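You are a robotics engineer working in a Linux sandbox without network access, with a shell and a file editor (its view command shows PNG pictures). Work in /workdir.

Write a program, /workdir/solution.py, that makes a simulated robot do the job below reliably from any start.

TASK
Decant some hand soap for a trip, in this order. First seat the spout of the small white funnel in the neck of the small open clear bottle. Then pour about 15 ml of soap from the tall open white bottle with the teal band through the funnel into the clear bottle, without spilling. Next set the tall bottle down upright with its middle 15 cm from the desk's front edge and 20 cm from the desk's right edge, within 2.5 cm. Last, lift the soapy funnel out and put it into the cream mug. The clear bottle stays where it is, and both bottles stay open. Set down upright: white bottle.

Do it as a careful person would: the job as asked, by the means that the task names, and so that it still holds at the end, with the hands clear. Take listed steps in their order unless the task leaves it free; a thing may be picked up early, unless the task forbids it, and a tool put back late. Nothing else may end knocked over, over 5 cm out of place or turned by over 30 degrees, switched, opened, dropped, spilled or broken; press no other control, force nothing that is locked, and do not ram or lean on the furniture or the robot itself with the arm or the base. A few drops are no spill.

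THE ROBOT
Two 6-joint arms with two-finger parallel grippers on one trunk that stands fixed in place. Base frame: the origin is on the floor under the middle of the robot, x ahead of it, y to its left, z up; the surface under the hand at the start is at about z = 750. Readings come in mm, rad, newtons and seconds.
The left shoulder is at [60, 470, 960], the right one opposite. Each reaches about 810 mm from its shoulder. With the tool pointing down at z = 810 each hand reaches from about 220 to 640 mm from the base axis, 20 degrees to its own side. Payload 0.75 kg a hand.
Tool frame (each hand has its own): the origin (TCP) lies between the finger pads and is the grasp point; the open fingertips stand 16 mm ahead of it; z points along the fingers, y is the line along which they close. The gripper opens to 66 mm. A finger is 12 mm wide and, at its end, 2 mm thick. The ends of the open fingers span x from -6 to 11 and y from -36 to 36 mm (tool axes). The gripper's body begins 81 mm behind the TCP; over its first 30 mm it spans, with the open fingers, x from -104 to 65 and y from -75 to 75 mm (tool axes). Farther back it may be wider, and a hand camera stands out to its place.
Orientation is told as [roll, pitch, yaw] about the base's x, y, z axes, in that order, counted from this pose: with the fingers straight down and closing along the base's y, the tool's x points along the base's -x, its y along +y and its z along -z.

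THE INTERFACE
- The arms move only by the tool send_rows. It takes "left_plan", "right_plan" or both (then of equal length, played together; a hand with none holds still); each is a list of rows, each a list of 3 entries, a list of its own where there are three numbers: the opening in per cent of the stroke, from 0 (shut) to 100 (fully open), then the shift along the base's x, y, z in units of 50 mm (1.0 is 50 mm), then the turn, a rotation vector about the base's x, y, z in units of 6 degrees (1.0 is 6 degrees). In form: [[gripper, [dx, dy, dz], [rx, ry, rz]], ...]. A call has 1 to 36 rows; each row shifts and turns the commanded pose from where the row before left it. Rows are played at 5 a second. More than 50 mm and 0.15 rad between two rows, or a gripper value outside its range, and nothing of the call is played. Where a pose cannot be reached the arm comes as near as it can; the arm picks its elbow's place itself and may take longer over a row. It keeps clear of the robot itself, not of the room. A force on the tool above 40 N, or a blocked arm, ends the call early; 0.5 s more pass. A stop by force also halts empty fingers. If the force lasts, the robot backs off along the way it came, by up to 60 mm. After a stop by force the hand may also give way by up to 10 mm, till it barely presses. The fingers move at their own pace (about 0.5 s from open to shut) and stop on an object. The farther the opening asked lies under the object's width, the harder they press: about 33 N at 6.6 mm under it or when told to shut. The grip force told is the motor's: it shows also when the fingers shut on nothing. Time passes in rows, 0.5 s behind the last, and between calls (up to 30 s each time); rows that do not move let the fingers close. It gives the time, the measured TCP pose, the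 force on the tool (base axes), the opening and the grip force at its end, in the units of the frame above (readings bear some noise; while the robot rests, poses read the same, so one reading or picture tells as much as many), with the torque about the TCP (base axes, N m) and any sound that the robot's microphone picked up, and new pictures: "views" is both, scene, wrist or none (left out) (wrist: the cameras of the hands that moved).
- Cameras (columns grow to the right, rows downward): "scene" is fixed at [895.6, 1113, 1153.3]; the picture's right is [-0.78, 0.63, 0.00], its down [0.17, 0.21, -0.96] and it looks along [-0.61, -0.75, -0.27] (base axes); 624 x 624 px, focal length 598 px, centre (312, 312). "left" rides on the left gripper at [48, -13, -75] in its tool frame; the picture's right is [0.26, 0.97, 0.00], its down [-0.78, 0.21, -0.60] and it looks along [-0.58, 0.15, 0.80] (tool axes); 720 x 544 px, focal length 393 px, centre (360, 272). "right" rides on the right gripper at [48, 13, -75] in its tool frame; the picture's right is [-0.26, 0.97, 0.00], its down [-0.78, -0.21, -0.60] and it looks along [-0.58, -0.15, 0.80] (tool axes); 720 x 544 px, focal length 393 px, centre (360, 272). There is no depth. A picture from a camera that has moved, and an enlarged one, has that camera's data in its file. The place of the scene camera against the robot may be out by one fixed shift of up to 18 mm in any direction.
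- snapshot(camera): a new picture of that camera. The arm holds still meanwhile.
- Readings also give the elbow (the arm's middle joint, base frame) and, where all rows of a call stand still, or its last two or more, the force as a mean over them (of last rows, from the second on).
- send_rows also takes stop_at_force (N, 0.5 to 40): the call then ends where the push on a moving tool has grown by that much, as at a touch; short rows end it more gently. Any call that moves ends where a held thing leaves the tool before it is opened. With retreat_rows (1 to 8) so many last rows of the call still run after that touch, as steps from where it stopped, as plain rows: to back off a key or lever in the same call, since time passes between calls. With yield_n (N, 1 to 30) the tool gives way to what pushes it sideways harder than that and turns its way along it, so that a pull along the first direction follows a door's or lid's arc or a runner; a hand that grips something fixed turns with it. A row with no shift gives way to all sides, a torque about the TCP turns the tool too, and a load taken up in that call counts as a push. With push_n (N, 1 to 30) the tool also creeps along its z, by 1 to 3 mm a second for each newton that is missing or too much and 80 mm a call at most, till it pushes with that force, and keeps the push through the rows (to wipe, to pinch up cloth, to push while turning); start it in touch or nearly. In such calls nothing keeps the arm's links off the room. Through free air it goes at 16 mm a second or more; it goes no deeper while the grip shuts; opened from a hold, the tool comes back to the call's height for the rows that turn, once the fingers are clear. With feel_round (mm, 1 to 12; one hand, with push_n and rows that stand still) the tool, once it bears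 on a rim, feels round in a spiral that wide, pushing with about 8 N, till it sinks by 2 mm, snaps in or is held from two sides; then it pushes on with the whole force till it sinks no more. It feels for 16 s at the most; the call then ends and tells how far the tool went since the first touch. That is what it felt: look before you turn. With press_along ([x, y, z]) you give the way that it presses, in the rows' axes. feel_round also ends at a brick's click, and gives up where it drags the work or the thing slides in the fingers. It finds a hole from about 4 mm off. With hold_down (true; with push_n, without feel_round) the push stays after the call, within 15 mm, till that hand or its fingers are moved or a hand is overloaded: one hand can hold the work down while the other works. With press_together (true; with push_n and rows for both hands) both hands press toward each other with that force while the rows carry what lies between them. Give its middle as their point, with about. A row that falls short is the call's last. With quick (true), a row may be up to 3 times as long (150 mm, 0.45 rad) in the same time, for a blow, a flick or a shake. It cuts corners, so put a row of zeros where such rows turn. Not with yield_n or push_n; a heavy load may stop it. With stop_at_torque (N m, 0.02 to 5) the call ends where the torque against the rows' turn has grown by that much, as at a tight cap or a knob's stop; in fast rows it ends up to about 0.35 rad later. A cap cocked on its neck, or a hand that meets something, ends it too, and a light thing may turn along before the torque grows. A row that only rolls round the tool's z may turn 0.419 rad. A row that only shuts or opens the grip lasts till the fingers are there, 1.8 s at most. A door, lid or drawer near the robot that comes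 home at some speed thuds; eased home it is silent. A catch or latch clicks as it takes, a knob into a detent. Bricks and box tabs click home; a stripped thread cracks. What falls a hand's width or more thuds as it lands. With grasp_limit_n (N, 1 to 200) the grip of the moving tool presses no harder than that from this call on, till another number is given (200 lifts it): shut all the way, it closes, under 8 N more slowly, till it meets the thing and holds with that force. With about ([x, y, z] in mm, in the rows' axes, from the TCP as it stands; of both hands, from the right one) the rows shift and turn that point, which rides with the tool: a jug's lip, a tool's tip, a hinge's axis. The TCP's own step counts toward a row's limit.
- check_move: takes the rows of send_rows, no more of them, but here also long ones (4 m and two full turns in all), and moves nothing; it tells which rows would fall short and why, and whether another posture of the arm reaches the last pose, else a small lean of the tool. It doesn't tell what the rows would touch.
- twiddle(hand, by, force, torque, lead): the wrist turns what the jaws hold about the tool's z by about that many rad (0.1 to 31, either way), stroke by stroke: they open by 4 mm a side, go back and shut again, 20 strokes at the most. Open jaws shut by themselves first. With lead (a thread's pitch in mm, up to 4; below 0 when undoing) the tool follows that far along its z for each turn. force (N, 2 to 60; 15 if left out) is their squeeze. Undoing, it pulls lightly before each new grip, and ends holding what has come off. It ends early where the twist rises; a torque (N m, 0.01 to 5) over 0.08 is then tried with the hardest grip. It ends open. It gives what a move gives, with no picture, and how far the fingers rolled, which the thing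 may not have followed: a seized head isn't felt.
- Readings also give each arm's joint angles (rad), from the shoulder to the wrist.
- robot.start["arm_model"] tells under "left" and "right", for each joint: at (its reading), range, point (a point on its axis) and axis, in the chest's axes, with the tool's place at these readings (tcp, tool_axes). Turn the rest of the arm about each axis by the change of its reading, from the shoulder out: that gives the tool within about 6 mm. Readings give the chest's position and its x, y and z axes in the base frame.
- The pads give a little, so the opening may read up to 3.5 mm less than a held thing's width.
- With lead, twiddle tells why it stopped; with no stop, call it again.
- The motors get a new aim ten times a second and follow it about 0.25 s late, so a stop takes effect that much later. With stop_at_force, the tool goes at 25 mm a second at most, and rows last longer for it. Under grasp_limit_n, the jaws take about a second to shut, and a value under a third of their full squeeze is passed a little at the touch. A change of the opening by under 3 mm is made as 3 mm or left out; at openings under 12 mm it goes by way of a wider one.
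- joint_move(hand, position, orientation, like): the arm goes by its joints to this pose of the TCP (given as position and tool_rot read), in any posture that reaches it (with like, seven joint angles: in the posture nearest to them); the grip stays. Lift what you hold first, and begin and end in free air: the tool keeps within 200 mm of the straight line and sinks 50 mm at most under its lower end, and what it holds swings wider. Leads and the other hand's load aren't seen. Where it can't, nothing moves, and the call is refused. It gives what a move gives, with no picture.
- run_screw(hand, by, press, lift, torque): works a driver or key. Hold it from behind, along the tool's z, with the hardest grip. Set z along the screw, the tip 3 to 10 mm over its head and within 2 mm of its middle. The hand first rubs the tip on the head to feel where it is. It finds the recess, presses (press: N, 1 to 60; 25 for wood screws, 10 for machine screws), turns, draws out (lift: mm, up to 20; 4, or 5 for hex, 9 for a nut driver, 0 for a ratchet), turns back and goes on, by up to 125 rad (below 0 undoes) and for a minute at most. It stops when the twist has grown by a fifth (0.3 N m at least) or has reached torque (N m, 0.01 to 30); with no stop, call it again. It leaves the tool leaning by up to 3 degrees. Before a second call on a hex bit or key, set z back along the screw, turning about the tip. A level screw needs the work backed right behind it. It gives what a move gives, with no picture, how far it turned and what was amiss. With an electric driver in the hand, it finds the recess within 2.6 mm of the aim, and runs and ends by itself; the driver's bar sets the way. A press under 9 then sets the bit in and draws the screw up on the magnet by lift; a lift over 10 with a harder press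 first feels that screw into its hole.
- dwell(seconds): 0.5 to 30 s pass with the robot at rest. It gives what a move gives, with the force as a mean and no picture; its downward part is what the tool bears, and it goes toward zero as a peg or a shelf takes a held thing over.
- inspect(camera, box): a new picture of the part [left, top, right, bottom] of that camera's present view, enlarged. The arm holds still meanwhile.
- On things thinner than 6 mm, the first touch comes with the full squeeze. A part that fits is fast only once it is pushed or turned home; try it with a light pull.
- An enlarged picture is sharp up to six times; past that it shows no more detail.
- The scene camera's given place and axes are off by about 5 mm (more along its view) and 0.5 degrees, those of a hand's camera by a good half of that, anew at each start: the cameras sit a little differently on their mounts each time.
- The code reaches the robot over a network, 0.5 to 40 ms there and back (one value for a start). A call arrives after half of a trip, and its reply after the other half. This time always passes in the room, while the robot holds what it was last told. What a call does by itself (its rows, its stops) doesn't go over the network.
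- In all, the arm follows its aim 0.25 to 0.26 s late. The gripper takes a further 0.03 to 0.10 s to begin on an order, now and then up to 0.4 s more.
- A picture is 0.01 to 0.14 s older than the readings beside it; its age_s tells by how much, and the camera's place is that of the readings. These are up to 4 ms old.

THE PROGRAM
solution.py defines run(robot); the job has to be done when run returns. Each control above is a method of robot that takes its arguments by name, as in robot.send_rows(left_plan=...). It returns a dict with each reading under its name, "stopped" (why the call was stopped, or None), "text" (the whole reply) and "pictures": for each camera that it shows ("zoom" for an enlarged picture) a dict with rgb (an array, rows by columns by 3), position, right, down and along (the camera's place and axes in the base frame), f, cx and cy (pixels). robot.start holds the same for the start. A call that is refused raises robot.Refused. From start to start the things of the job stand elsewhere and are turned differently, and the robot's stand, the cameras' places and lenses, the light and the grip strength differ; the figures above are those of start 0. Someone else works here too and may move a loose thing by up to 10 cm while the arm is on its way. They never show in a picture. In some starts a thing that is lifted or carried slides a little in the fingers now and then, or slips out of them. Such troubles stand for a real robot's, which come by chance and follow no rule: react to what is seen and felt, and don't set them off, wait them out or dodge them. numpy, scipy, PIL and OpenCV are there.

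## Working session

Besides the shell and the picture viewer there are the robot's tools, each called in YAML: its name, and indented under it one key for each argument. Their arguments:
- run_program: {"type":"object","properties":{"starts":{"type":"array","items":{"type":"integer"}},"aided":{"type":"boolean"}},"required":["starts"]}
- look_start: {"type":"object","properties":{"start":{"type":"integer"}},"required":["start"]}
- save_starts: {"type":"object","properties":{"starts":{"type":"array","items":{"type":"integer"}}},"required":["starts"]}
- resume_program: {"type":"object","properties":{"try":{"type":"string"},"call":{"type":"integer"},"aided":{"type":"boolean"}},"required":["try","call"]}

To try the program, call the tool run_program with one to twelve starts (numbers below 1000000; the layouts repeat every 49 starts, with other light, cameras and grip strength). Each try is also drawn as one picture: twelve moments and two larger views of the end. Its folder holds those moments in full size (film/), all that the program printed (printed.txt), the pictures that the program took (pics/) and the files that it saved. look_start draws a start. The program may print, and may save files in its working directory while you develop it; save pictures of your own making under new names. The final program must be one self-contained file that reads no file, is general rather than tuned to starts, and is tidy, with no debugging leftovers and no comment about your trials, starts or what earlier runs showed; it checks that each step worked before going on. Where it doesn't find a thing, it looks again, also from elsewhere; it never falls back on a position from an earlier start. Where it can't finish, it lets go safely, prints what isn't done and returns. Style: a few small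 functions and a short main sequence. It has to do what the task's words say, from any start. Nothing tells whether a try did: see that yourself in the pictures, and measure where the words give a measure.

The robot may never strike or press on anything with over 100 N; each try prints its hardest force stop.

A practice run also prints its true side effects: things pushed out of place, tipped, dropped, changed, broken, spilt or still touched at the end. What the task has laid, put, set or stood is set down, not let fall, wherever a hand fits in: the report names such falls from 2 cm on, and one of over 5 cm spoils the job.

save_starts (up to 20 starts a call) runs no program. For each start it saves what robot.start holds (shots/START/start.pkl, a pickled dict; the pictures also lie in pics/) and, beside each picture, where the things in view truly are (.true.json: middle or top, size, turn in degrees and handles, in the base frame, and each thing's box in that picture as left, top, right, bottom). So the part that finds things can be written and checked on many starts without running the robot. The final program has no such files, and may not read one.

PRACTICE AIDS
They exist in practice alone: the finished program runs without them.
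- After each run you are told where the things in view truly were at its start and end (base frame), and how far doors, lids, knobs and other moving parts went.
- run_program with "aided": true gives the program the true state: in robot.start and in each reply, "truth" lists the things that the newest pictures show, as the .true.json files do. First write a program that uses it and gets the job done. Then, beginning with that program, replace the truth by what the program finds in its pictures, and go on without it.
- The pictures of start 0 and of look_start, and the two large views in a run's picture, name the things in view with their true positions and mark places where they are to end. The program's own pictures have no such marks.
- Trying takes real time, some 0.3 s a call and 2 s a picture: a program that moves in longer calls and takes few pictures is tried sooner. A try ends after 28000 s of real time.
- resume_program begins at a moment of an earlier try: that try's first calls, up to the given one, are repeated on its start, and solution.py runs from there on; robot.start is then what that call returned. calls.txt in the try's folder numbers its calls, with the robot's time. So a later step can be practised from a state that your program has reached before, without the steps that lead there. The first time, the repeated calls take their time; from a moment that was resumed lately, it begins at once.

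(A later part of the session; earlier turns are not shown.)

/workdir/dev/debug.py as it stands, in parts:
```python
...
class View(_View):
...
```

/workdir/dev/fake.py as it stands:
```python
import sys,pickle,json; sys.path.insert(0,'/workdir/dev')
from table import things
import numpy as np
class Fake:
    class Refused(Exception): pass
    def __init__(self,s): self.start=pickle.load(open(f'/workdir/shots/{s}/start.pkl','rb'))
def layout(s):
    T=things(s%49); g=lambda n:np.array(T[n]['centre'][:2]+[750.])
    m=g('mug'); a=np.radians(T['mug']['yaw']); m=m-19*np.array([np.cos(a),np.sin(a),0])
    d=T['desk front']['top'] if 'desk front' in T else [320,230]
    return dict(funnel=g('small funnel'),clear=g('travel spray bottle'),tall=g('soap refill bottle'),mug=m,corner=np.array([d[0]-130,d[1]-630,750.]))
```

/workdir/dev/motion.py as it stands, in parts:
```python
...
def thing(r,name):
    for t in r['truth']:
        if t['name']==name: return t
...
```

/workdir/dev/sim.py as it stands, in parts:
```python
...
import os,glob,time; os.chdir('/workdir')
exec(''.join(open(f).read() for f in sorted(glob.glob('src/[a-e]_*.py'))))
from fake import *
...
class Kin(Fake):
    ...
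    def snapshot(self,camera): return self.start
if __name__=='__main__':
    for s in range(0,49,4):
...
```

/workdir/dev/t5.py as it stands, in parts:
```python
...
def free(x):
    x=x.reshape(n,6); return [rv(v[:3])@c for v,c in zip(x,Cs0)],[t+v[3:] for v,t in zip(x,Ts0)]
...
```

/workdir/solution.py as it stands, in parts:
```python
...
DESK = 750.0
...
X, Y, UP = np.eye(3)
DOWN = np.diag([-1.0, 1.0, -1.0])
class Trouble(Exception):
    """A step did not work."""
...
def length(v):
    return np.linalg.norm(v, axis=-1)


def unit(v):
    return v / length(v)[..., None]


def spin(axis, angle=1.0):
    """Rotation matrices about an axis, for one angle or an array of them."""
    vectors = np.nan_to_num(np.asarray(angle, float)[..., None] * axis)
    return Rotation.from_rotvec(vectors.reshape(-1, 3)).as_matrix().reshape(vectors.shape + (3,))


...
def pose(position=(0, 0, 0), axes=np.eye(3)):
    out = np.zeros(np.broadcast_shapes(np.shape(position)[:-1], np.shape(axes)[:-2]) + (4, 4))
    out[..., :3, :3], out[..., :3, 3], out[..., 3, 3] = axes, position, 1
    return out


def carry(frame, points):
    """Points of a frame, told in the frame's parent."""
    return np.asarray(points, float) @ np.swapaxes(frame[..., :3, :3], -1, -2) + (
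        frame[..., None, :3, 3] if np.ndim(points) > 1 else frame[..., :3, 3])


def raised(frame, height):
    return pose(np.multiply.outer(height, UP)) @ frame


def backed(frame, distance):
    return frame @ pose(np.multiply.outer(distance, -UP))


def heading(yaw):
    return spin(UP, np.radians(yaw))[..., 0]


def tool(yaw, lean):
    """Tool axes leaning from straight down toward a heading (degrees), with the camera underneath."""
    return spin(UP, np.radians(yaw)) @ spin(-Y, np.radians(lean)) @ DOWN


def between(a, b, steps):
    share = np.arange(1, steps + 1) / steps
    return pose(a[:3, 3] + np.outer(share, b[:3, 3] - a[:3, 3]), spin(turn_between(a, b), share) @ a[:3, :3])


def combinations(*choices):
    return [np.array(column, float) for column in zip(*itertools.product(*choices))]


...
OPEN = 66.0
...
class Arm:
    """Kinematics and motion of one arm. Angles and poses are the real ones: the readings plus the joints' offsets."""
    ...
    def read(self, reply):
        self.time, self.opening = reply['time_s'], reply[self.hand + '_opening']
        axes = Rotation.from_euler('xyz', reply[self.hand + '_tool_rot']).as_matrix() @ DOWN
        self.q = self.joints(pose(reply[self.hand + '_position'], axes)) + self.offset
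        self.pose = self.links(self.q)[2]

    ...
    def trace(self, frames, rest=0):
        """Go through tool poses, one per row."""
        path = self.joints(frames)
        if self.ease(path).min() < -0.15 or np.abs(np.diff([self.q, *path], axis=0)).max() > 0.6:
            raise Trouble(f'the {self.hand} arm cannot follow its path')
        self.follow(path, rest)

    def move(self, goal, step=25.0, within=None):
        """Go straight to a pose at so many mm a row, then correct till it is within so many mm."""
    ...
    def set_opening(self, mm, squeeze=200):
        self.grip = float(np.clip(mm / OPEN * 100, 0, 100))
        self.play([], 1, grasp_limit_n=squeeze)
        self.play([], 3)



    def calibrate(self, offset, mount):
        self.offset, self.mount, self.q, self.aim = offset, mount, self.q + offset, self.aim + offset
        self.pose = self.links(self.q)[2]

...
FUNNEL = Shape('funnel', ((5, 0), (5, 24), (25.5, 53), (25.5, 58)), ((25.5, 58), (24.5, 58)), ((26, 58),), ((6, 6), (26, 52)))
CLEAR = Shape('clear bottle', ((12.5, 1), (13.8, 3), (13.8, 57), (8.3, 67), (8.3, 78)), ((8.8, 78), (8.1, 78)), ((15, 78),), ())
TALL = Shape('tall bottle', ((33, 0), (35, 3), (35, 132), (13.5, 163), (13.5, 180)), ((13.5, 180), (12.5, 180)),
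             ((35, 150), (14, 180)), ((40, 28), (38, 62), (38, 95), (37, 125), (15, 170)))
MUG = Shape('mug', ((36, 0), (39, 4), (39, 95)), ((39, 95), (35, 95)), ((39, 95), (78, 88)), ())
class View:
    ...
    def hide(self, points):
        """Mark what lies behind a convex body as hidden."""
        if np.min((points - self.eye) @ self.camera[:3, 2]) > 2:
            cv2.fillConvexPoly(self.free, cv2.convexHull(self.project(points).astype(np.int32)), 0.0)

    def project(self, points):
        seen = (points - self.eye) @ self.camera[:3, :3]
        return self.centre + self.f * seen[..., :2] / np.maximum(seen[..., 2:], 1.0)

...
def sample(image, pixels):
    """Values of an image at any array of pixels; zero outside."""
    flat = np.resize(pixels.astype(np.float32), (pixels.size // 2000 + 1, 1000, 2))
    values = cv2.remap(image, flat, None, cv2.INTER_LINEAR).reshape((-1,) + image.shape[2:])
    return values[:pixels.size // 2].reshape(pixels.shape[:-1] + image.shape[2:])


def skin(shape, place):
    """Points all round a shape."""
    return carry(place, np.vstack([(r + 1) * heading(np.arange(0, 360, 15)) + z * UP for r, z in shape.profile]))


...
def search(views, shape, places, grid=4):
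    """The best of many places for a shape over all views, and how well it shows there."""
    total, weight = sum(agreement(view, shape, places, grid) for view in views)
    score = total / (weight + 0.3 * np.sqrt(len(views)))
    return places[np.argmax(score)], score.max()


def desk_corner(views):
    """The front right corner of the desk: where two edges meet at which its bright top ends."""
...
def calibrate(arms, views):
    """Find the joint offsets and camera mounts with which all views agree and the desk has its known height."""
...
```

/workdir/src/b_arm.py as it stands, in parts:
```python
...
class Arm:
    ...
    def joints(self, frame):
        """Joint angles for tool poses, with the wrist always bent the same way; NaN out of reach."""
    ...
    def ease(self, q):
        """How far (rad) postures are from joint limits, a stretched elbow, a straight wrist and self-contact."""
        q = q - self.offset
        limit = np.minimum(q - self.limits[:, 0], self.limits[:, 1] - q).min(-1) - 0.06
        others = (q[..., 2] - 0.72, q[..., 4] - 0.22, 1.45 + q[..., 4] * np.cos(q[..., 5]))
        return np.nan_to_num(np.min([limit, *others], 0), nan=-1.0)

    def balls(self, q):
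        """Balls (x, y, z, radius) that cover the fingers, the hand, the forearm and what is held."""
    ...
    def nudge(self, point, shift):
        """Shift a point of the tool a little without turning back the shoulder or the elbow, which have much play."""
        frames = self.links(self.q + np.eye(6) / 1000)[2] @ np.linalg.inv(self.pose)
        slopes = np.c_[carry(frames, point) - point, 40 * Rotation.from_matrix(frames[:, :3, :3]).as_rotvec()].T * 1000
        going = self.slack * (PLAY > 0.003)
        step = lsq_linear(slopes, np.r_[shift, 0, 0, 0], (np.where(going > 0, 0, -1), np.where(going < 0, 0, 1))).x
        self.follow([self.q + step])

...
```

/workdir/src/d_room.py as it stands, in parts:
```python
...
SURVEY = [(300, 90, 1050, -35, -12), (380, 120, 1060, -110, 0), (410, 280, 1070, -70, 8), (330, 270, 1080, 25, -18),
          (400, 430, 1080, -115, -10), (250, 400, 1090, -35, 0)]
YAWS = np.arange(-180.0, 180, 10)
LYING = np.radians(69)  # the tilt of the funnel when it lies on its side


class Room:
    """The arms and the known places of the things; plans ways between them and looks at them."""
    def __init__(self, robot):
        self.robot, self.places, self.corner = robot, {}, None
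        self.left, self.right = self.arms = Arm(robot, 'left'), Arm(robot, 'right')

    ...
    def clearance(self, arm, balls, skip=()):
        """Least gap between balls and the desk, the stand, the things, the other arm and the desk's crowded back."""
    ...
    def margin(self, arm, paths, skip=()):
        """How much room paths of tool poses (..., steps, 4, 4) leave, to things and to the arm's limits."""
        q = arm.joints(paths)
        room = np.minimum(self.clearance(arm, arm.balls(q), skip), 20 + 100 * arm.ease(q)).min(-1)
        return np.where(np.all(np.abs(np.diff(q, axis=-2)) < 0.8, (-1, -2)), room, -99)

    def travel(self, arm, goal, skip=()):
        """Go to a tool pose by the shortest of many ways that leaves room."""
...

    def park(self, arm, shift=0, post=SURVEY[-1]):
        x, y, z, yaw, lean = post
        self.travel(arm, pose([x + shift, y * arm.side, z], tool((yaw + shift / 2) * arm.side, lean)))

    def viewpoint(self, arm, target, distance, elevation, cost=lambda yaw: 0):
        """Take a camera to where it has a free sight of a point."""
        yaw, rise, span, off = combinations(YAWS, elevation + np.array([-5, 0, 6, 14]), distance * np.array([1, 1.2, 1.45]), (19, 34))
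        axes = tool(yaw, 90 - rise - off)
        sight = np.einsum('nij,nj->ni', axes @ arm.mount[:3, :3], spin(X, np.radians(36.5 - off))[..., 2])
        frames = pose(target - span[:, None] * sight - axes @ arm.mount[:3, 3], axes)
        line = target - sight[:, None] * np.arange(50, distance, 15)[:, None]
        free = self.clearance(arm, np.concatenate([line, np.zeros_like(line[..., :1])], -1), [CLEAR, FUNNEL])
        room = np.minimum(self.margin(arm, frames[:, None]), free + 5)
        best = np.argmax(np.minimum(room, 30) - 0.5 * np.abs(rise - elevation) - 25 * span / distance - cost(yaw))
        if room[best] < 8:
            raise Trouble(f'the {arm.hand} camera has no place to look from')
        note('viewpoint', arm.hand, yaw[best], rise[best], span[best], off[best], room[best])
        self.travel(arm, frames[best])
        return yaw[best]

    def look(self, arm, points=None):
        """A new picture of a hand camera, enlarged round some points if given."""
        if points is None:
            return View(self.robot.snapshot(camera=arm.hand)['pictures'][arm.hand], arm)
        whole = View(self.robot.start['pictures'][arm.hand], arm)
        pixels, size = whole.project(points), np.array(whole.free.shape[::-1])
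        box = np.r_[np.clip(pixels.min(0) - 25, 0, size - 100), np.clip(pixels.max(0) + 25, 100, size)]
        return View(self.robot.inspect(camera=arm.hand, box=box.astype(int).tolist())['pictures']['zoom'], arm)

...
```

View /workdir/dev/m.png

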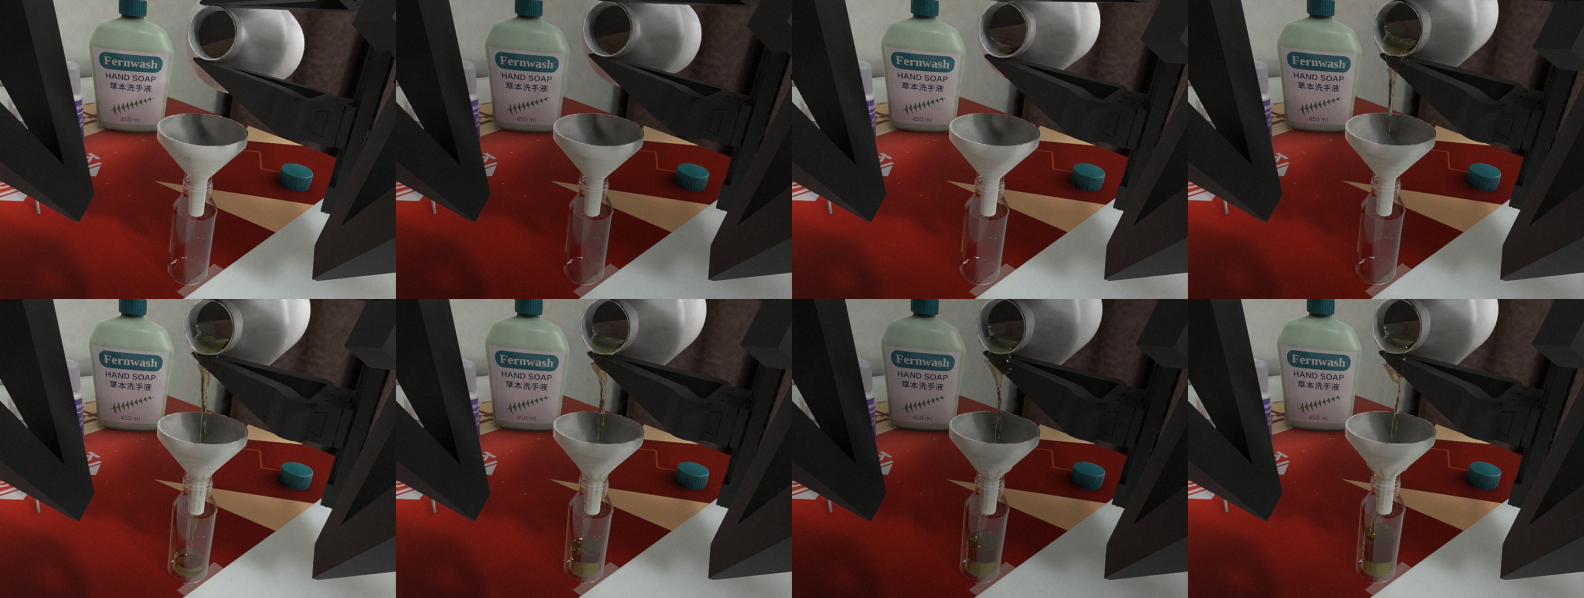

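```bash
cd /workdir; python3 - <<'E'
def sub(f,a,b):
    s=open(f).read(); assert s.count(a)==1,(f,a,s.count(a)); open(f,'w').write(s.replace(a,b))
s=open('src/d_room.py').read()
a=s.index('    def look(self'); 
s=s[:a]+'''    def look(self, arm, points=None, spread=0):
        """A new picture of a hand camera, enlarged round some points if given."""
        if points is None:
            return View(self.robot.snapshot(camera=arm.hand)['pictures'][arm.hand], arm)
        whole = View(self.robot.start['pictures'][arm.hand], arm)
        pixels, size = whole.project(points), np.array(whole.free.shape[::-1])
        border = 10 + 2 * spread * whole.f / length(points - whole.eye).min()
        box = np.r_[np.clip(pixels.min(0) - border, 0, size - 100), np.clip(pixels.max(0) + border, 100, size)]
        return View(self.robot.inspect(camera=arm.hand, box=box.astype(int).tolist())['pictures']['zoom'], arm)

    def see(self, arm, shape, spread, lean=0.01):
        """Correct the place of a thing, held or not, with an arm's camera."""
        holder = self.holder(shape)
        guess = holder.pose @ holder.held if holder else self.places[shape]
        place, score = fit([self.look(arm, skin(shape, guess), spread)], shape, guess, spread, lean)
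        note('see', arm.hand, shape.name, place, score)
        if score < 0.2:
            raise Trouble(f'the {shape.name} is not where it was')
        if holder:
            holder.held = np.linalg.inv(holder.pose) @ place
        else:
            self.places[shape] = place
        return place


def resting_places(room, shape):
    """Batches of poses in which a thing may be, the usual ones first."""
    if shape is FUNNEL:
        yield pose(np.transpose(combinations(*[(-3, 0, 3)] * 3))) @ raised(room.places[CLEAR], SEATED)
    x, y = combinations(range(180, 660, 4), range(-380, 540, 4))
    yield pose(np.c_[x, y, np.full_like(x, DESK)])
    if shape is FUNNEL:
        x, y, yaw = combinations(range(180, 660, 6), range(-380, 540, 6), range(0, 360, 15))
        lying = pose(np.c_[x, y, np.full_like(x, DESK + 24)], spin(UP, np.radians(yaw)) @ spin(Y, LYING)) @ pose(-54 * UP)
        yield np.concatenate([lying, pose(lying[::24, :3, 3] * [1, 1, 0] + (DESK + 58) * UP, DOWN)])


def survey(room):
    """Look over the desk, from further places till all things are found. The first time, calibrate the arms."""
    views, missing = [], [shape for shape in (TALL, MUG, CLEAR, FUNNEL) if not room.holder(shape)]
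    for shift in (0, 40, -35):
        for arm in room.arms[::-1]:
            room.park(arm)
        for arm, post in itertools.product(room.arms, SURVEY):
            room.park(arm, shift, post)
            views.append(room.look(arm))
            if arm.holds:
                views[-1].hide(skin(arm.holds, arm.pose @ arm.held))
        if room.corner is None:
            note('calibration', calibrate(room.arms, views), *[np.degrees(arm.offset) for arm in room.arms])
            room.corner, score = desk_corner(views)
            note('corner', room.corner, score)
        while missing and find(room, views, missing[0]):
            missing.pop(0)
        if not missing:
            return
    raise Trouble(f'cannot find the {missing[0].name}')


def find(room, views, shape):
    """Search views for a thing and note its place."""
    for places in resting_places(room, shape):
        place, score = search(views, shape, places)
        note('search', shape.name, place, score)
        if score > 0.2:
            room.places[shape] = place
            for view in views if shape in (TALL, MUG) else ():
                view.hide(skin(shape, place))
            return True
    return False
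'''
open('src/d_room.py','w').write(s)
sub('src/d_room.py','''its side
''','''its side
BAND, NECK = 55.5, 170.5  # the heights at which the funnel and the tall bottle are gripped
MOUTH, SEATED = 78.0, 52.0  # the clear bottle's height, and that of the spout's tip when the funnel sits in it
''')
sub('src/d_room.py','''        self.robot, self.places, self.corner = robot, {}, None
''','''        self.robot, self.places, self.origins, self.corner, self.poured = robot, {}, {}, None, 0.0
''')
sub('src/d_room.py','''    def park(self''','''    def ferry(self, arm, goal, skip=()):
        """Go to a tool pose in straight lines, across at the lowest height that leaves room."""
        for lift in range(0, 161, 20):
            way = [arm.pose, raised(arm.pose, lift), raised(goal, lift), goal]
            gap = min(self.margin(arm, np.array(way[::3])[:, None], skip).min() - 3, 12)
            if self.margin(arm, np.vstack([between(a, b, 10) for a, b in zip(way, way[1:])]), skip) > gap:
                for frame in way[1:] if lift else [goal]:
                    arm.move(frame, 14)
                return
        raise Trouble(f'the {arm.hand} arm has no free way')

    def park(self''')
E
cat > src/e_steps.py <<'E'

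# ---------------------------------------------------------------- handling

def grips(height, yaw, lean, ahead):
    """Tool poses in a thing's frame that put the middle of the fingers, so far ahead of the TCP, on its axis."""
    return pose(height * UP, tool(yaw, lean)) @ pose([-3.5, 0, -ahead])


def comings(frames):
    """For tool poses at a thing, the paths that come in along the fingers and leave upward."""
    return np.stack([raised(backed(frames, 70), 40), backed(frames, 70), backed(frames, 35), frames, raised(frames, 55)], -3)


def pick(room, arm, shape, grip, width, squeeze):
    """Steer the open hand to a grip on a thing, looking again at each stage, and close it."""
    room.travel(arm, raised(backed(room.places[shape] @ grip, 70), 40))
    standing = room.places[shape][2, 2] > 0.999
    for distance, spread in ((70, 8), (40, 5), (18, 4), (0, 3), (0, 2)):
        place = room.see(arm, shape, spread, 0.01 if standing else spread / 80)
        arm.move(backed(place @ grip, distance), 10, within=4 if distance else 1.2)
    held = np.linalg.inv(arm.pose) @ place
    arm.set_opening(0, squeeze)
    note('shut', arm.opening, held)
    if abs(arm.opening - width) > 4:
        raise Trouble(f'the fingers missed the {shape.name}')
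    arm.holds, arm.held, arm.width = shape, held, arm.opening
    if place[2, 3] < DESK + 20:
        room.origins[shape] = place[:3, 3]
    del room.places[shape]
    arm.move(raised(arm.pose, 40), 5)
    room.see(arm, shape, 3, 0.04)


def release(room, arm, away):
    """Let go of what an arm holds and go to a pose clear of it."""
    room.places[arm.holds], arm.holds = arm.pose @ arm.held, None
    arm.set_opening(arm.opening + 6)
    arm.set_opening(OPEN)
    arm.move(away, 10)


def upright(room, arm, point, skip=()):
    """The roomiest tool pose that holds the held thing upright with its foot on a point."""
    frames = pose(point, spin(UP, np.radians(YAWS))) @ np.linalg.inv(arm.held)
    turns = length(frames[:, :3, 1] - arm.pose[:3, 1])
    return frames[np.argmax(np.minimum(room.margin(arm, comings(frames), skip), 25) - 4 * turns)]


def stand(room, arm, point):
    """Stand what an arm holds on the desk."""
    frame = upright(room, arm, np.r_[point[:2], DESK + 45])
    room.ferry(arm, frame)
    room.see(arm, arm.holds, 3, 0.04)
    arm.move(raised(pose(np.r_[point[:2], DESK], (arm.pose @ arm.held)[:3, :3]) @ np.linalg.inv(arm.held), 20), 8, within=3)
    arm.move(raised(arm.pose, -25), 3)
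    release(room, arm, raised(backed(arm.pose, 70), 10))


def pick_funnel(room, target, tilt, lean_wanted, ahead):
    """Take the funnel with the arm and the grip that leave most room, both here and over a target thing."""
    yaw, lean = np.meshgrid(YAWS, np.arange(10.0, 71, 5))
    choices, options = grips(BAND, yaw, lean, ahead), []
    for arm in room.arms:
        skip = [FUNNEL, room.other(arm)]
        here = room.margin(arm, comings(room.places[FUNNEL] @ choices), skip + [CLEAR] * is_seated(room))
        there = room.margin(arm, comings(raised(room.places[target], SEATED) @ choices), skip + [target]).max(1)
        there = maximum_filter1d(there, tilt // 5 + 1, origin=tilt // 10, mode='nearest')
        space = np.minimum(np.minimum(here, there[:, None]), 25)
        worth = space + here / 10 - 0.3 * np.abs(lean - lean_wanted) + 5 * arm.side
        options.append((worth.max(), space.flat[worth.argmax()], worth.argmax(), arm.side, arm))
    _, space, best, _, arm = max(options)
    note('funnel grip', arm.hand, yaw.flat[best], lean.flat[best], space)
    if space < 3:
        raise Trouble('the funnel is out of reach')
    room.park(room.other(arm))
    pick(room, arm, FUNNEL, choices.reshape(-1, 4, 4)[best], 51, 12)
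    return arm


def is_seated(room):
    if FUNNEL not in room.places:
        return False
    miss = carry(np.linalg.inv(room.places[CLEAR]), room.places[FUNNEL][:3, 3]) - SEATED * UP
    return bool(length(miss[:2]) < 7 and abs(miss[2]) < 9 and room.places[FUNNEL][2, 2] > 0.97)


# ---------------------------------------------------------------- step 1: the funnel into the neck

def sight_neck(room, arm):
    """The clear bottle's mouth as the other arm's camera sees it; the depth is taken from a first look from the side."""
    other, sights, yaws = room.other(arm), [], []
    for _ in range(2):
        target = carry(room.places[CLEAR], MOUTH * UP)
        yaws.append(room.viewpoint(other, target, 210, 33, lambda yaw: sum(60 * np.cos(np.radians(yaw - y)) ** 4 for y in yaws)))
        mouth, tip = carry(room.see(other, CLEAR, 5), MOUTH * UP), room.see(other, FUNNEL, 5, 0.02)[:3, 3]
        sights.append((unit(mouth - (other.pose @ other.mount)[:3, 3]), tip - mouth))
    (first, first_miss), (second, second_miss) = sights
    side = np.cross(UP, first)
    note('depth fix', ((second_miss - first_miss) @ side) / (second @ side))
    return mouth + second * ((second_miss - first_miss) @ side) / (second @ side)


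def lower_spout(room, arm, mouth):
    """Lower the spout in small steps, steering it to the mouth; False if it lands on the rim."""
    tip, lag = (arm.pose @ arm.held)[:3, 3], 0
    for _ in range(30):
        aside, height = (tip - mouth)[:2], (tip - mouth)[2]
        note('miss', tip - mouth, lag)
        if height < SEATED - MOUTH + 5 or lag > 2.5:
            return height < -14
        down = min(height - 5, 6) if height > 6 else 0 if height > 2 and length(aside) > 0.7 else 2.5 if height > -6 else 5
        arm.nudge(tip, np.r_[-0.8 * aside, -min(down, height + MOUTH - SEATED - 3)])
        last, tip = tip, room.see(room.other(arm), FUNNEL, 2.5)[:3, 3]
        lag = max(0, lag + 0.6 * down - (last - tip)[2])
    return False


def seat_funnel(room):
    if is_seated(room):
        return
    arm = room.holder(FUNNEL) or pick_funnel(room, CLEAR, 0, 30, 9)
    seat = upright(room, arm, carry(room.places[CLEAR], SEATED * UP), [CLEAR, room.other(arm)])
    room.travel(arm, raised(seat, 75))
    for _ in range(4):
        arm.move(raised(arm.pose, -25), 5)
        if lower_spout(room, arm, sight_neck(room, arm)):
            break
        arm.move(raised(arm.pose, 45), 5)
    else:
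        raise Trouble('the spout does not go into the neck')
    release(room, arm, backed(arm.pose, 60))
    room.see(room.other(arm), CLEAR, 3)
    room.see(room.other(arm), FUNNEL, 4, 0.05)
    if not is_seated(room):
        raise Trouble('the funnel does not sit in the neck')


# ---------------------------------------------------------------- step 2: pouring

DOSE = 15.0  # ml
FLOOR, RISE = 1.7, 1.84  # the clear bottle's inner floor, and the height of a millilitre in it
FIRST_TILT, LAST_TILT = 50, 118


def pick_tall(room):
    """Take the tall bottle by its neck, from the side."""
    arm, yaw = room.right, np.arange(-60.0, 71, 5)
    choices = grips(NECK, yaw, 85, 8)
    space = np.minimum(room.margin(arm, comings(room.places[TALL] @ choices), [TALL]), 25)
    best = np.argmax(space - np.abs(yaw - 10) / 10)
    note('tall grip', yaw[best], space[best])
    if space[best] < 3:
        raise Trouble('the tall bottle is out of reach')
    pick(room, arm, TALL, choices[best], 27, 200)


def lip_of(arm):
    """The point of the held tall bottle that it pours over, in its own frame."""
    return 13.5 * unit(arm.held[1, :3] * [1, 1, 0]) + 180 * UP


def tipped(room, arm, yaw, tilts):
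    """Tool poses that tip the held tall bottle toward a heading (degrees), with its lip over the funnel."""
    lip, tilts = lip_of(arm), np.asarray(tilts, float)
    facing = pose(axes=spin(UP, -np.arctan2(lip[1], lip[0]))) @ pose(-lip)
    lift, back = 39 + 1.2 * np.maximum(65 - tilts, 0), 4 + 1.4 * np.maximum(FIRST_TILT - tilts, 0)
    over = pose(np.multiply.outer(lift, UP) - np.multiply.outer(back, X), spin(Y, np.radians(tilts)))
    return pose(carry(room.places[FUNNEL], 58 * UP), spin(UP, np.radians(yaw))) @ over @ facing @ np.linalg.inv(arm.held)


def soap_level(view, before, place, known):
    """Millilitres in the clear bottle: how far up its far wall is tinted since an earlier view with a known amount."""
    heights, away = np.arange(FLOOR + RISE * known, 55, 0.25), place[:2, 3] - view.eye[:2]
    arc = 10.3 * heading(np.degrees(np.arctan2(away[1], away[0])) + np.r_[-60:-14:5, 15:61:5])
    pixels = view.project(carry(place, arc + heights[:, None, None] * UP))
    tint = np.median(np.log((sample(view.light, pixels) + 12) / (sample(before.light, pixels) + 12)) @ [-0.5, 1, -0.5], 1)
    threshold = max(0.04, 0.45 * np.percentile(tint[:40], 75))
    return known + np.argmax(np.r_[0, np.cumsum(tint - threshold)]) * 0.25 / RISE


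def watch(room, arm, points, before, known):
    """One picture of the pouring: notes the amount in the clear bottle and corrects where the lip is in the hand."""
    view, guess = room.look(room.left, points), arm.pose @ arm.held
    room.poured = soap_level(view, before, room.places[CLEAR], known)
    place, score = fit([view], TALL, guess, 4, 0.03)
    shift = carry(place, lip_of(arm)) - carry(guess, lip_of(arm))
    note('watch', arm.time, room.poured, 'lip', carry(place, lip_of(arm)) - carry(room.places[FUNNEL], 58 * UP), shift, score)
    if score > 0.2 and length(shift) > 2:
        arm.held = np.linalg.inv(arm.pose) @ pose(0.6 * shift) @ guess


def trickle(room, arm, yaw):
    """Tip the tall bottle little by little so that a thin stream runs, till the clear bottle holds the dose."""
    points = np.vstack([skin(CLEAR, room.places[CLEAR]), skin(FUNNEL, raised(room.places[FUNNEL], 85))])
    before, known, tilt = room.look(room.left, points), room.poured, FIRST_TILT
    while room.poured < DOSE - 1.2:
        start, flow = room.poured, 0
        while room.poured + 1.5 * flow < DOSE - 0.4:
            amount, time = room.poured, arm.time
            tilt += 1.2 if amount < known + 0.7 else 0.4 if flow < 0.6 else -0.6 if flow > 1.6 else 0
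            if tilt > LAST_TILT:
                raise Trouble('no more soap comes')
            arm.trace(tipped(room, arm, yaw, [tilt]))
            watch(room, arm, points, before, known)
            flow = 0.4 * flow + 0.6 * (room.poured - amount) / (arm.time - time)
            note('   tilt', tilt, 'flow', flow)
        arm.trace(tipped(room, arm, yaw, tilt - np.array([5, 10])), rest=20)
        watch(room, arm, points, before, known)
        tilt -= 1


def pour(room):
    if room.poured > DOSE - 1.2:
        return
    seat_funnel(room)
    arm = room.right
    room.park(arm)
    room.viewpoint(room.left, carry(room.places[CLEAR], 90 * UP), 230, 33, lambda yaw: abs(yaw + 65) / 3)
    pick_tall(room)
    room.see(room.left, CLEAR, 5)
    room.see(room.left, FUNNEL, 5, 0.04)
    if not is_seated(room):
        raise Trouble('the funnel does not sit in the neck')
    yaws = np.arange(60.0, 141, 5)
    space = np.array([room.margin(arm, tipped(room, arm, yaw, range(0, 111, 10)), [FUNNEL]) for yaw in yaws])
    yaw = yaws[np.argmax(np.minimum(space, 25) - np.abs(yaws - 105) / 10)]
    note('plan pour', yaw, space.max())
    if space.max() < 3:
        raise Trouble('no room to pour')
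    room.ferry(arm, tipped(room, arm, yaw, 0))
    arm.trace(tipped(room, arm, yaw, range(5, FIRST_TILT + 1, 5)))
    try:
        trickle(room, arm, yaw)
    finally:
        if arm.holds:
            tilt = np.degrees(np.arccos((arm.pose @ arm.held)[2, 2]))
            arm.trace(tipped(room, arm, yaw, np.r_[tilt - 6:0:-6, 0]))


# ---------------------------------------------------------------- steps 3 and 4: putting away

def set_down(room):
    arm, goal = room.right, room.corner + [150, 200, 0]
    room.park(room.left)
    if not arm.holds and length(room.places[TALL][:2, 3] - goal[:2]) > 14:
        pick_tall(room)
    if arm.holds:
        stand(room, arm, goal)
        if length(room.see(arm, TALL, 5, 0.02)[:2, 3] - goal[:2]) > 14:
            raise Trouble('the tall bottle stands off its place')
        arm.move(raised(arm.pose, 60))


def over_mug(room, arm, yaw, lean):
    """Tool poses that hold the middle of the funnel's band at the middle of the mug's rim."""
    return pose(carry(room.places[MUG], 95 * UP), tool(yaw, lean)) @ pose(-carry(arm.held, BAND * UP))


def stow_funnel(room):
    arm = room.holder(FUNNEL) or pick_funnel(room, MUG, 20, 10, 11)
    yaw, lean = combinations(YAWS, range(0, 51, 5))
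    frames = over_mug(room, arm, yaw, lean)
    tilt = np.degrees(np.arccos(frames[:, 2, :3] @ arm.held[:3, 2]))
    space = np.minimum(room.margin(arm, np.stack([raised(frames, 90), frames], 1), [MUG]), 20)
    best = np.argmax(space - 0.3 * lean - 0.2 * tilt - 3 * np.maximum(tilt - 22, 0) - 5 * length(frames[:, :3, 1] - arm.pose[:3, 1]))
    note('plan mug', yaw[best], lean[best], tilt[best], space[best])
    room.travel(arm, raised(frames[best], 90))
    for height, spread in ((65, 8), (30, 4), (8, 3), (-8 + lean[best] / 8, 2)):
        room.see(arm, MUG, spread)
        arm.move(raised(over_mug(room, arm, yaw[best], lean[best]), height), 8, within=2)
    room.places[FUNNEL], arm.holds = arm.pose @ arm.held, None
    arm.set_opening(arm.opening + 5)
    arm.move(raised(arm.pose, 70), 8)
    arm.set_opening(OPEN)
    room.look(arm)
E
cat > src/f_main.py <<'E'


# ---------------------------------------------------------------- the job

def recover(room):
    """Get the hands clear, with the tall bottle standing, and find the things again."""
    for arm in room.arms:
        if arm.holds is TALL:
            stand(room, arm, room.origins[TALL])
        if not arm.holds:
            arm.set_opening(OPEN)
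        if arm.pose[2, 3] < DESK + 220:
            arm.move(raised(arm.pose, 50), 10)
    survey(room)


def persist(room, step):
    """Do a step; after trouble, start it again from a new look."""
    for attempt in range(5):
        try:
            if attempt or not room.places:
                recover(room)
            return step(room)
        except Trouble as trouble:
            print(f'{step.__name__}: {trouble}')
            note('TROUBLE', step.__name__, trouble)
    raise Trouble(step.__name__)


def run(robot):
    room = Room(robot)
    try:
        for step in (seat_funnel, pour, set_down, stow_funnel):
            persist(room, step)
            note('DONE', step.__name__)
        for arm in room.arms:
            room.park(arm)
    except Trouble as trouble:
        print('not done:', trouble)
E
cat > dev/mk.sh <<'E'
#!/bin/sh
cd /workdir; cat src/[a-f]_*.py $1 dev/debug.py > solution.py; python3 -m pyflakes solution.py 2>/dev/null; python3 -c "import solution"
E
sed -i 's/src\/\[a-e\]_/src\/[a-f]_/' dev/sim.py
cat > dev/sim2.py <<'E'
exec(open('/workdir/dev/sim.py').read().split("if __name__")[0])
OUT=[]
def note(*a):
    if a[0].split()[0] in('viewpoint','funnel','plan','tall'): OUT.append(' '.join(f'{v:.0f}' if isinstance(v,float) else str(v)[:1 if i else 7] for i,v in enumerate(a[:3] if a[0]=='viewpoint' else a)))
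Room.look=lambda self,arm,points=None,spread=0: View(self.robot.start['pictures'][arm.hand],arm)
def fit(views,shape,place,spread,lean=0): return place,1.0
def soap_level(view,before,place,known): R[0].right.time+=0; return R[0].poured+(1 if (R[0].right.pose@R[0].right.held)[2,2]<-.05 else 0)
_so=Arm.set_opening
def so(self,mm,squeeze=200):
    _so(self,mm if mm else (51 if squeeze<20 else 27),squeeze)
Arm.set_opening=so
_sr=Kin.send_rows
def sr(self,**k): self.state['time_s']+=1; return _sr(self,**k)
Kin.send_rows=sr
R=[None]
def setup(s):
    room=R[0]=Room(Kin(s)); P=layout(s)
    for a in room.arms[::-1]: room.park(a)
    room.places={TALL:pose(P['tall']),MUG:pose(P['mug']),CLEAR:pose(P['clear']),FUNNEL:pose(P['funnel'])}; room.corner=P['corner']
    return room
if __name__=='__main__':
  for s in (map(int,sys.argv[1:]) if sys.argv[1:] else range(49)):
    room=setup(s); OUT.clear(); t=time.time()
    try:
        for st in (seat_funnel,pour,set_down,stow_funnel): st(room)
        for a in room.arms: room.park(a)
    except Trouble as e: OUT.append('!! '+st.__name__+' '+str(e))
    print(s,'|'.join(OUT).replace('viewpoi','v'),flush=True)
E
sh dev/mk.sh; cd dev; time python3 sim2.py
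```

```text
0 funnel  l 30 45 20|v r 100|v r 10|v l -70|tall gr 10 25|plan po 100 3|!! pour no room to pour
1 funnel  l 70 30 17|v r -10|v r 90|v l -70|tall gr 10 25|plan po 100 3|!! pour no room to pour
2 funnel  l 50 30 25|v r 100|v r 30|v l -70|tall gr 10 25|plan po 100 3|!! pour no room to pour
3 funnel  l 30 30 12|v r -10|v r 90|v l -70|tall gr 10 25|plan po 100 3|!! pour no room to pour
4 funnel  l -110 45 19|v r 100|v r 0|v l -70|tall gr 10 25|plan po 100 3|!! pour no room to pour
5 funnel  l 20 30 25|v r 110|v r 40|v l -70|tall gr 10 25|plan po 100 3|!! pour no room to pour
6 funnel  l -120 35 24|v r 100|v r -10|v l -70|tall gr 10 25|plan po 100 3|!! pour no room to pour
7 funnel  l -140 30 23|v r 100|v r 0|v l -70|tall gr 10 25|plan po 100 3|!! pour no room to pour
8 funnel  l 20 45 25|v r 100|v r 0|v l -70|tall gr 10 25|plan po 100 3|!! pour no room to pour
9 funnel  l 40 30 24|v r 20|v r 100|v l -70|tall gr 10 25|plan po 100 3|!! pour no room to pour
10 funnel  l 70 35 25|v r 100|v r 20|v l -70|tall gr 10 25|plan po 100 3|!! pour no room to pour
11 funnel  l -90 30 25|v r 0|v r 100|v l -70|tall gr 10 25|plan po 100 3|!! pour no room to pour
12 funnel  l 0 65 25|v r 110|v r 20|v l -70|tall gr 10 25|plan po 100 3|!! pour no room to pour
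13 funnel  l 40 30 25|v r 100|v r 30|v l -70|tall gr 10 25|plan po 100 3|!! pour no room to pour
14 funnel  l 50 30 25|v r 100|v r 30|v l -70|tall gr 10 25|plan po 100 3|!! pour no room to pour
15 funnel  l 40 30 24|v r 10|v r 110|v l -70|tall gr 10 25|plan po 100 3|!! pour no room to pour
16 funnel  l -90 45 25|v r 100|v r 0|v l -70|tall gr 10 25|plan po 100 3|!! pour no room to pour
17 funnel  l -10 50 25|v r 100|v r 10|v l -70|tall gr 10 25|plan po 100 3|!! pour no room to pour
18 funnel  l 0 50 25|v r 30|v r 100|v l -70|tall gr 10 25|plan po 100 3|!! pour no room to pour
19 funnel  l -140 40 25|v r 100|v r -10|v l -70|tall gr 10 25|plan po 100 3|!! pour no room to pour
20 funnel  l 10 20 21|v r 100|v r 20|v l -70|tall gr 10 25|plan po 100 3|!! pour no room to pour
21 funnel  r 50 30 21|v l -60|v l -20|v l -60|tall gr 10 25|plan po 105 -9|!! pour no room to pour
22 funnel  l 10 45 25|v r 120|v r 20|v l -70|tall gr 10 25|plan po 100 3|!! pour no room to pour
23 funnel  l -130 60 10|v r 100|v r 0|v l -70|tall gr 10 25|plan po 100 3|!! pour no room to pour
24 funnel  l -110 40 25|v r 100|v r 10|v l -70|tall gr 10 25|plan po 100 3|!! pour no room to pour
25 funnel  l 10 40 25|v r 20|v r 90|v l -70|tall gr 10 25|plan po 100 3|!! pour no room to pour
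26 funnel  l -120 30 25|v r 0|v r 100|v l -70|tall gr 10 25|plan po 100 3|!! pour no room to pour
27 funnel  l -110 40 25|v r 100|v r 0|v l -70|tall gr 10 25|plan po 100 3|!! pour no room to pour
28 funnel  l 0 40 25|v r 100|v r 10|v l -70|tall gr 10 25|plan po 100 3|!! pour no room to pour
29 funnel  l -180 35 25|v r 110|v r 10|v l -70|tall gr 10 25|plan po 100 3|!! pour no room to pour
30 funnel  l -80 40 25|v r 110|v r 0|v l -70|tall gr 10 25|plan po 100 3|!! pour no room to pour
31 funnel  l 20 35 25|v r 100|v r 20|v l -70|tall gr 10 25|plan po 100 3|!! pour no room to pour
32 funnel  l 30 65 25|v r 100|v r 10|v l -70|tall gr 10 25|plan po 100 3|!! pour no room to pour
33 funnel  l -150 30 25|v r 0|v r 110|v l -70|tall gr 10 25|plan po 100 3|!! pour no room to pour
34 funnel  l 70 30 22|v r 100|v r 10|v l -70|tall gr 10 25|plan po 100 3|!! pour no room to pour
35 funnel  l -20 40 19|v r 100|v r -20|v l -70|tall gr 10 25|plan po 100 3|!! pour no room to pour
36 funnel  l -170 30 25|v r 0|v r 100|v l -70|tall gr 10 25|plan po 100 3|!! pour no room to pour
37 funnel  l -90 30 25|v r 10|v r 90|v l -70|tall gr 10 25|plan po 100 3|!! pour no room to pour
38 funnel  l -100 30 22|v r 0|v r 100|v l -70|tall gr 10 25|plan po 100 3|!! pour no room to pour
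39 funnel  l -90 30 25|v r 10|v r 100|v l -70|tall gr 10 25|plan po 100 3|!! pour no room to pour
40 funnel  l 80 20 15|v r 100|v r 20|v l -70|tall gr 10 25|plan po 100 3|!! pour no room to pour
41 funnel  l 50 40 25|v r 90|v r 20|v l -70|tall gr 10 25|plan po 100 3|!! pour no room to pour
42 funnel  l 80 30 14|v r 10|v r 110|v l -70|tall gr 10 25|plan po 100 3|!! pour no room to pour
43 funnel  l -100 50 23|v r 100|v r 10|v l -70|tall gr 10 25|plan po 100 3|!! pour no room to pour
44 funnel  l 0 50 25|v r 100|v r 10|v l -70|tall gr 10 25|plan po 100 3|!! pour no room to pour
45 funnel  l 30 30 25|v r 100|v r 10|v l -70|tall gr 10 25|plan po 100 3|!! pour no room to pour
46 funnel  l -110 30 25|v r 0|v r 100|v l -70|tall gr 10 25|plan po 100 3|!! pour no room to pour
47 funnel  l 50 30 25|v r 100|v r 30|v l -70|tall gr 10 25|plan po 100 3|!! pour no room to pour
48 funnel  l 50 35 25|v r 100|v r 10|v l -70|tall gr 10 25|plan po 100 3|!! pour no room to pour
real	1m32.998s
user	1m24.676s
sys	0m8.369s
```

```bash
cd /workdir/dev; cat > q1.py <<'E'
exec(open('/workdir/dev/sim2.py').read().split("if __name__=='__main__':\n  for")[0])
np.set_printoptions(precision=0)
for s in (0,21,12,35):
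    room=setup(s); room.places[FUNNEL]=raised(room.places[CLEAR],SEATED); arm=room.right
    room.viewpoint(room.left, carry(room.places[CLEAR], 90 * UP), 230, 33, lambda yaw: abs(yaw + 65) / 3)
    pick_tall(room); print(s,room.places[CLEAR][:2,3])
    for yaw in (80,90,100,110,120,130):
        q=arm.joints(tipped(room,arm,yaw,range(0,111,10)))
        print(yaw,room.clearance(arm,arm.balls(q),[FUNNEL]),room.clearance(arm,arm.balls(q)).min().round(),100*arm.ease(q))
E
python3 q1.py
```

```text
0 [543. -57.]
80 [ 32.  28.  25.  23.   1. -29. -37. -37. -27. -16.  -4.   4.] -37.0 [58. 52. 46. 39. 32. 25. 22. 19. 18. 17. 16. 15.]
90 [ 30.  28.  25.  26.  21.  -7. -14. -18. -14.  -6.   4.  13.] -18.0 [59. 58. 52. 47. 41. 34. 31. 29. 28. 27. 26. 25.]
100 [15. 13. 11.  9.  8.  8.  5.  4.  3. 12. 18. 26.] 3.0 [43. 62. 57. 52. 47. 41. 38. 36. 35. 34. 33. 32.]
110 [  0.  -4.  -8. -11. -13. -14. -19. -22.  -9.  18.  30.  38.] -22.0 [22. 43. 48. 54. 51. 46. 43. 41. 40. 40. 39. 38.]
120 [-14. -20. -25. -30. -33. -35. -41. -35.  -9.  18.  30.  38.] -41.0 [-7.  5. 12. 19. 25. 31. 31. 32. 32. 33. 32. 32.]
130 [-26. -34. -41. -47. -51. -53. -54. -35.  -9.  10.  13.  19.] -54.0 [  9. -14.  -2. -10. -12.  -5.  -3.  -1.  -0.   1.   1.   1.]
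21 [ 578. -137.]
80 [ 32.  28.  25.  10.  -1. -31. -44. -52. -39. -27. -14.  -4.] -52.0 [58. 61. 56. 50. 44. 38. 34. 32. 31. 30. 29. 28.]
90 [ 30.  28.  25.  26.  16. -17. -29. -40. -37. -28. -15.  -4.] -40.0 [43. 63. 61. 56. 50. 45. 41. 39. 38. 37. 36. 36.]
100 [ 15.  13.  11.   9.   8.   4.  -8. -16. -17. -11.  -3.   6.] -17.0 [24. 44. 53. 58. 55. 50. 46. 44. 44. 43. 42. 41.]
110 [  0.  -4.  -8. -11. -13. -14. -19. -22.  -9.   9.  15.  21.] -22.0 [-2. 12. 19. 25. 31. 36. 37. 37. 38. 38. 38. 37.]
120 [-14. -20. -25. -30. -33. -35. -41. -35.  -9.  18.  30.  38.] -41.0 [  2.  -7. -10. -11.  -4.   3.   4.   5.   7.   7.   7.   7.]
130 [-26. -34. -41. -47. -51. -53. -54. -35.  -9.  10.  13.  19.] -54.0 [ 31.   6. -10.  15.  11.   3.   0.  -2.  -3.  -4.  -5.  -5.]
12 [ 522. -127.]
80 [ 32.  28.  25.  22.   1. -29. -38. -38. -27. -17.  -4.   4.] -38.0 [55. 68. 63. 57. 51. 44. 41. 38. 37. 36. 35. 34.]
90 [ 30.  28.  25.  26.  21.  -8. -15. -18. -14.  -6.   3.  13.] -18.0 [42. 61. 68. 63. 57. 51. 47. 45. 44. 43. 43. 42.]
100 [15. 13. 11.  9.  8.  8.  5.  4.  3. 11. 18. 26.] 3.0 [26. 46. 62. 67. 62. 56. 53. 50. 50. 49. 48. 47.]
110 [  0.  -4.  -8. -11. -13. -14. -19. -22.  -9.  18.  30.  38.] -22.0 [ 5. 23. 30. 36. 41. 46. 47. 47. 48. 48. 48. 47.]
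120 [-14. -20. -25. -30. -33. -35. -41. -35.  -9.  17.  30.  38.] -41.0 [ -9. -15.  -6.   1.   8.  14.  16.  17.  18.  18.  18.  18.]
130 [-26. -34. -41. -47. -51. -53. -54. -35.  -9.  10.  13.  19.] -54.0 [ 17.  -8.   2.   5.  -3. -10. -13. -14. -14. -13. -12. -12.]
35 [523. -46.]
80 [ 32.  28.  25.  24.   3. -28. -37. -37. -28. -17.  -5.   5.] -37.0 [58. 52. 46. 40. 33. 26. 22. 20. 18. 17. 16. 15.]
90 [ 30.  28.  25.  26.  23.  -6. -13. -17. -14.  -6.   3.  13.] -17.0 [60. 59. 53. 47. 41. 35. 32. 29. 28. 27. 26. 25.]
100 [15. 13. 11.  9.  8.  8.  5.  4.  3. 12. 18. 26.] 3.0 [45. 63. 58. 53. 48. 42. 39. 37. 36. 35. 34. 33.]
110 [  0.  -4.  -8. -11. -13. -14. -19. -22.  -9.  18.  30.  38.] -22.0 [25. 46. 54. 57. 52. 47. 44. 42. 41. 40. 40. 39.]
120 [-14. -20. -25. -30. -33. -35. -41. -35.  -9.  18.  30.  38.] -41.0 [-1. 12. 19. 25. 31. 37. 37. 38. 38. 38. 38. 37.]
130 [-26. -34. -41. -47. -51. -53. -54. -35.  -9.  10.  13.  19.] -54.0 [  3.  -7.  -9. -12.  -4.   2.   4.   5.   6.   7.   7.   7.]
```

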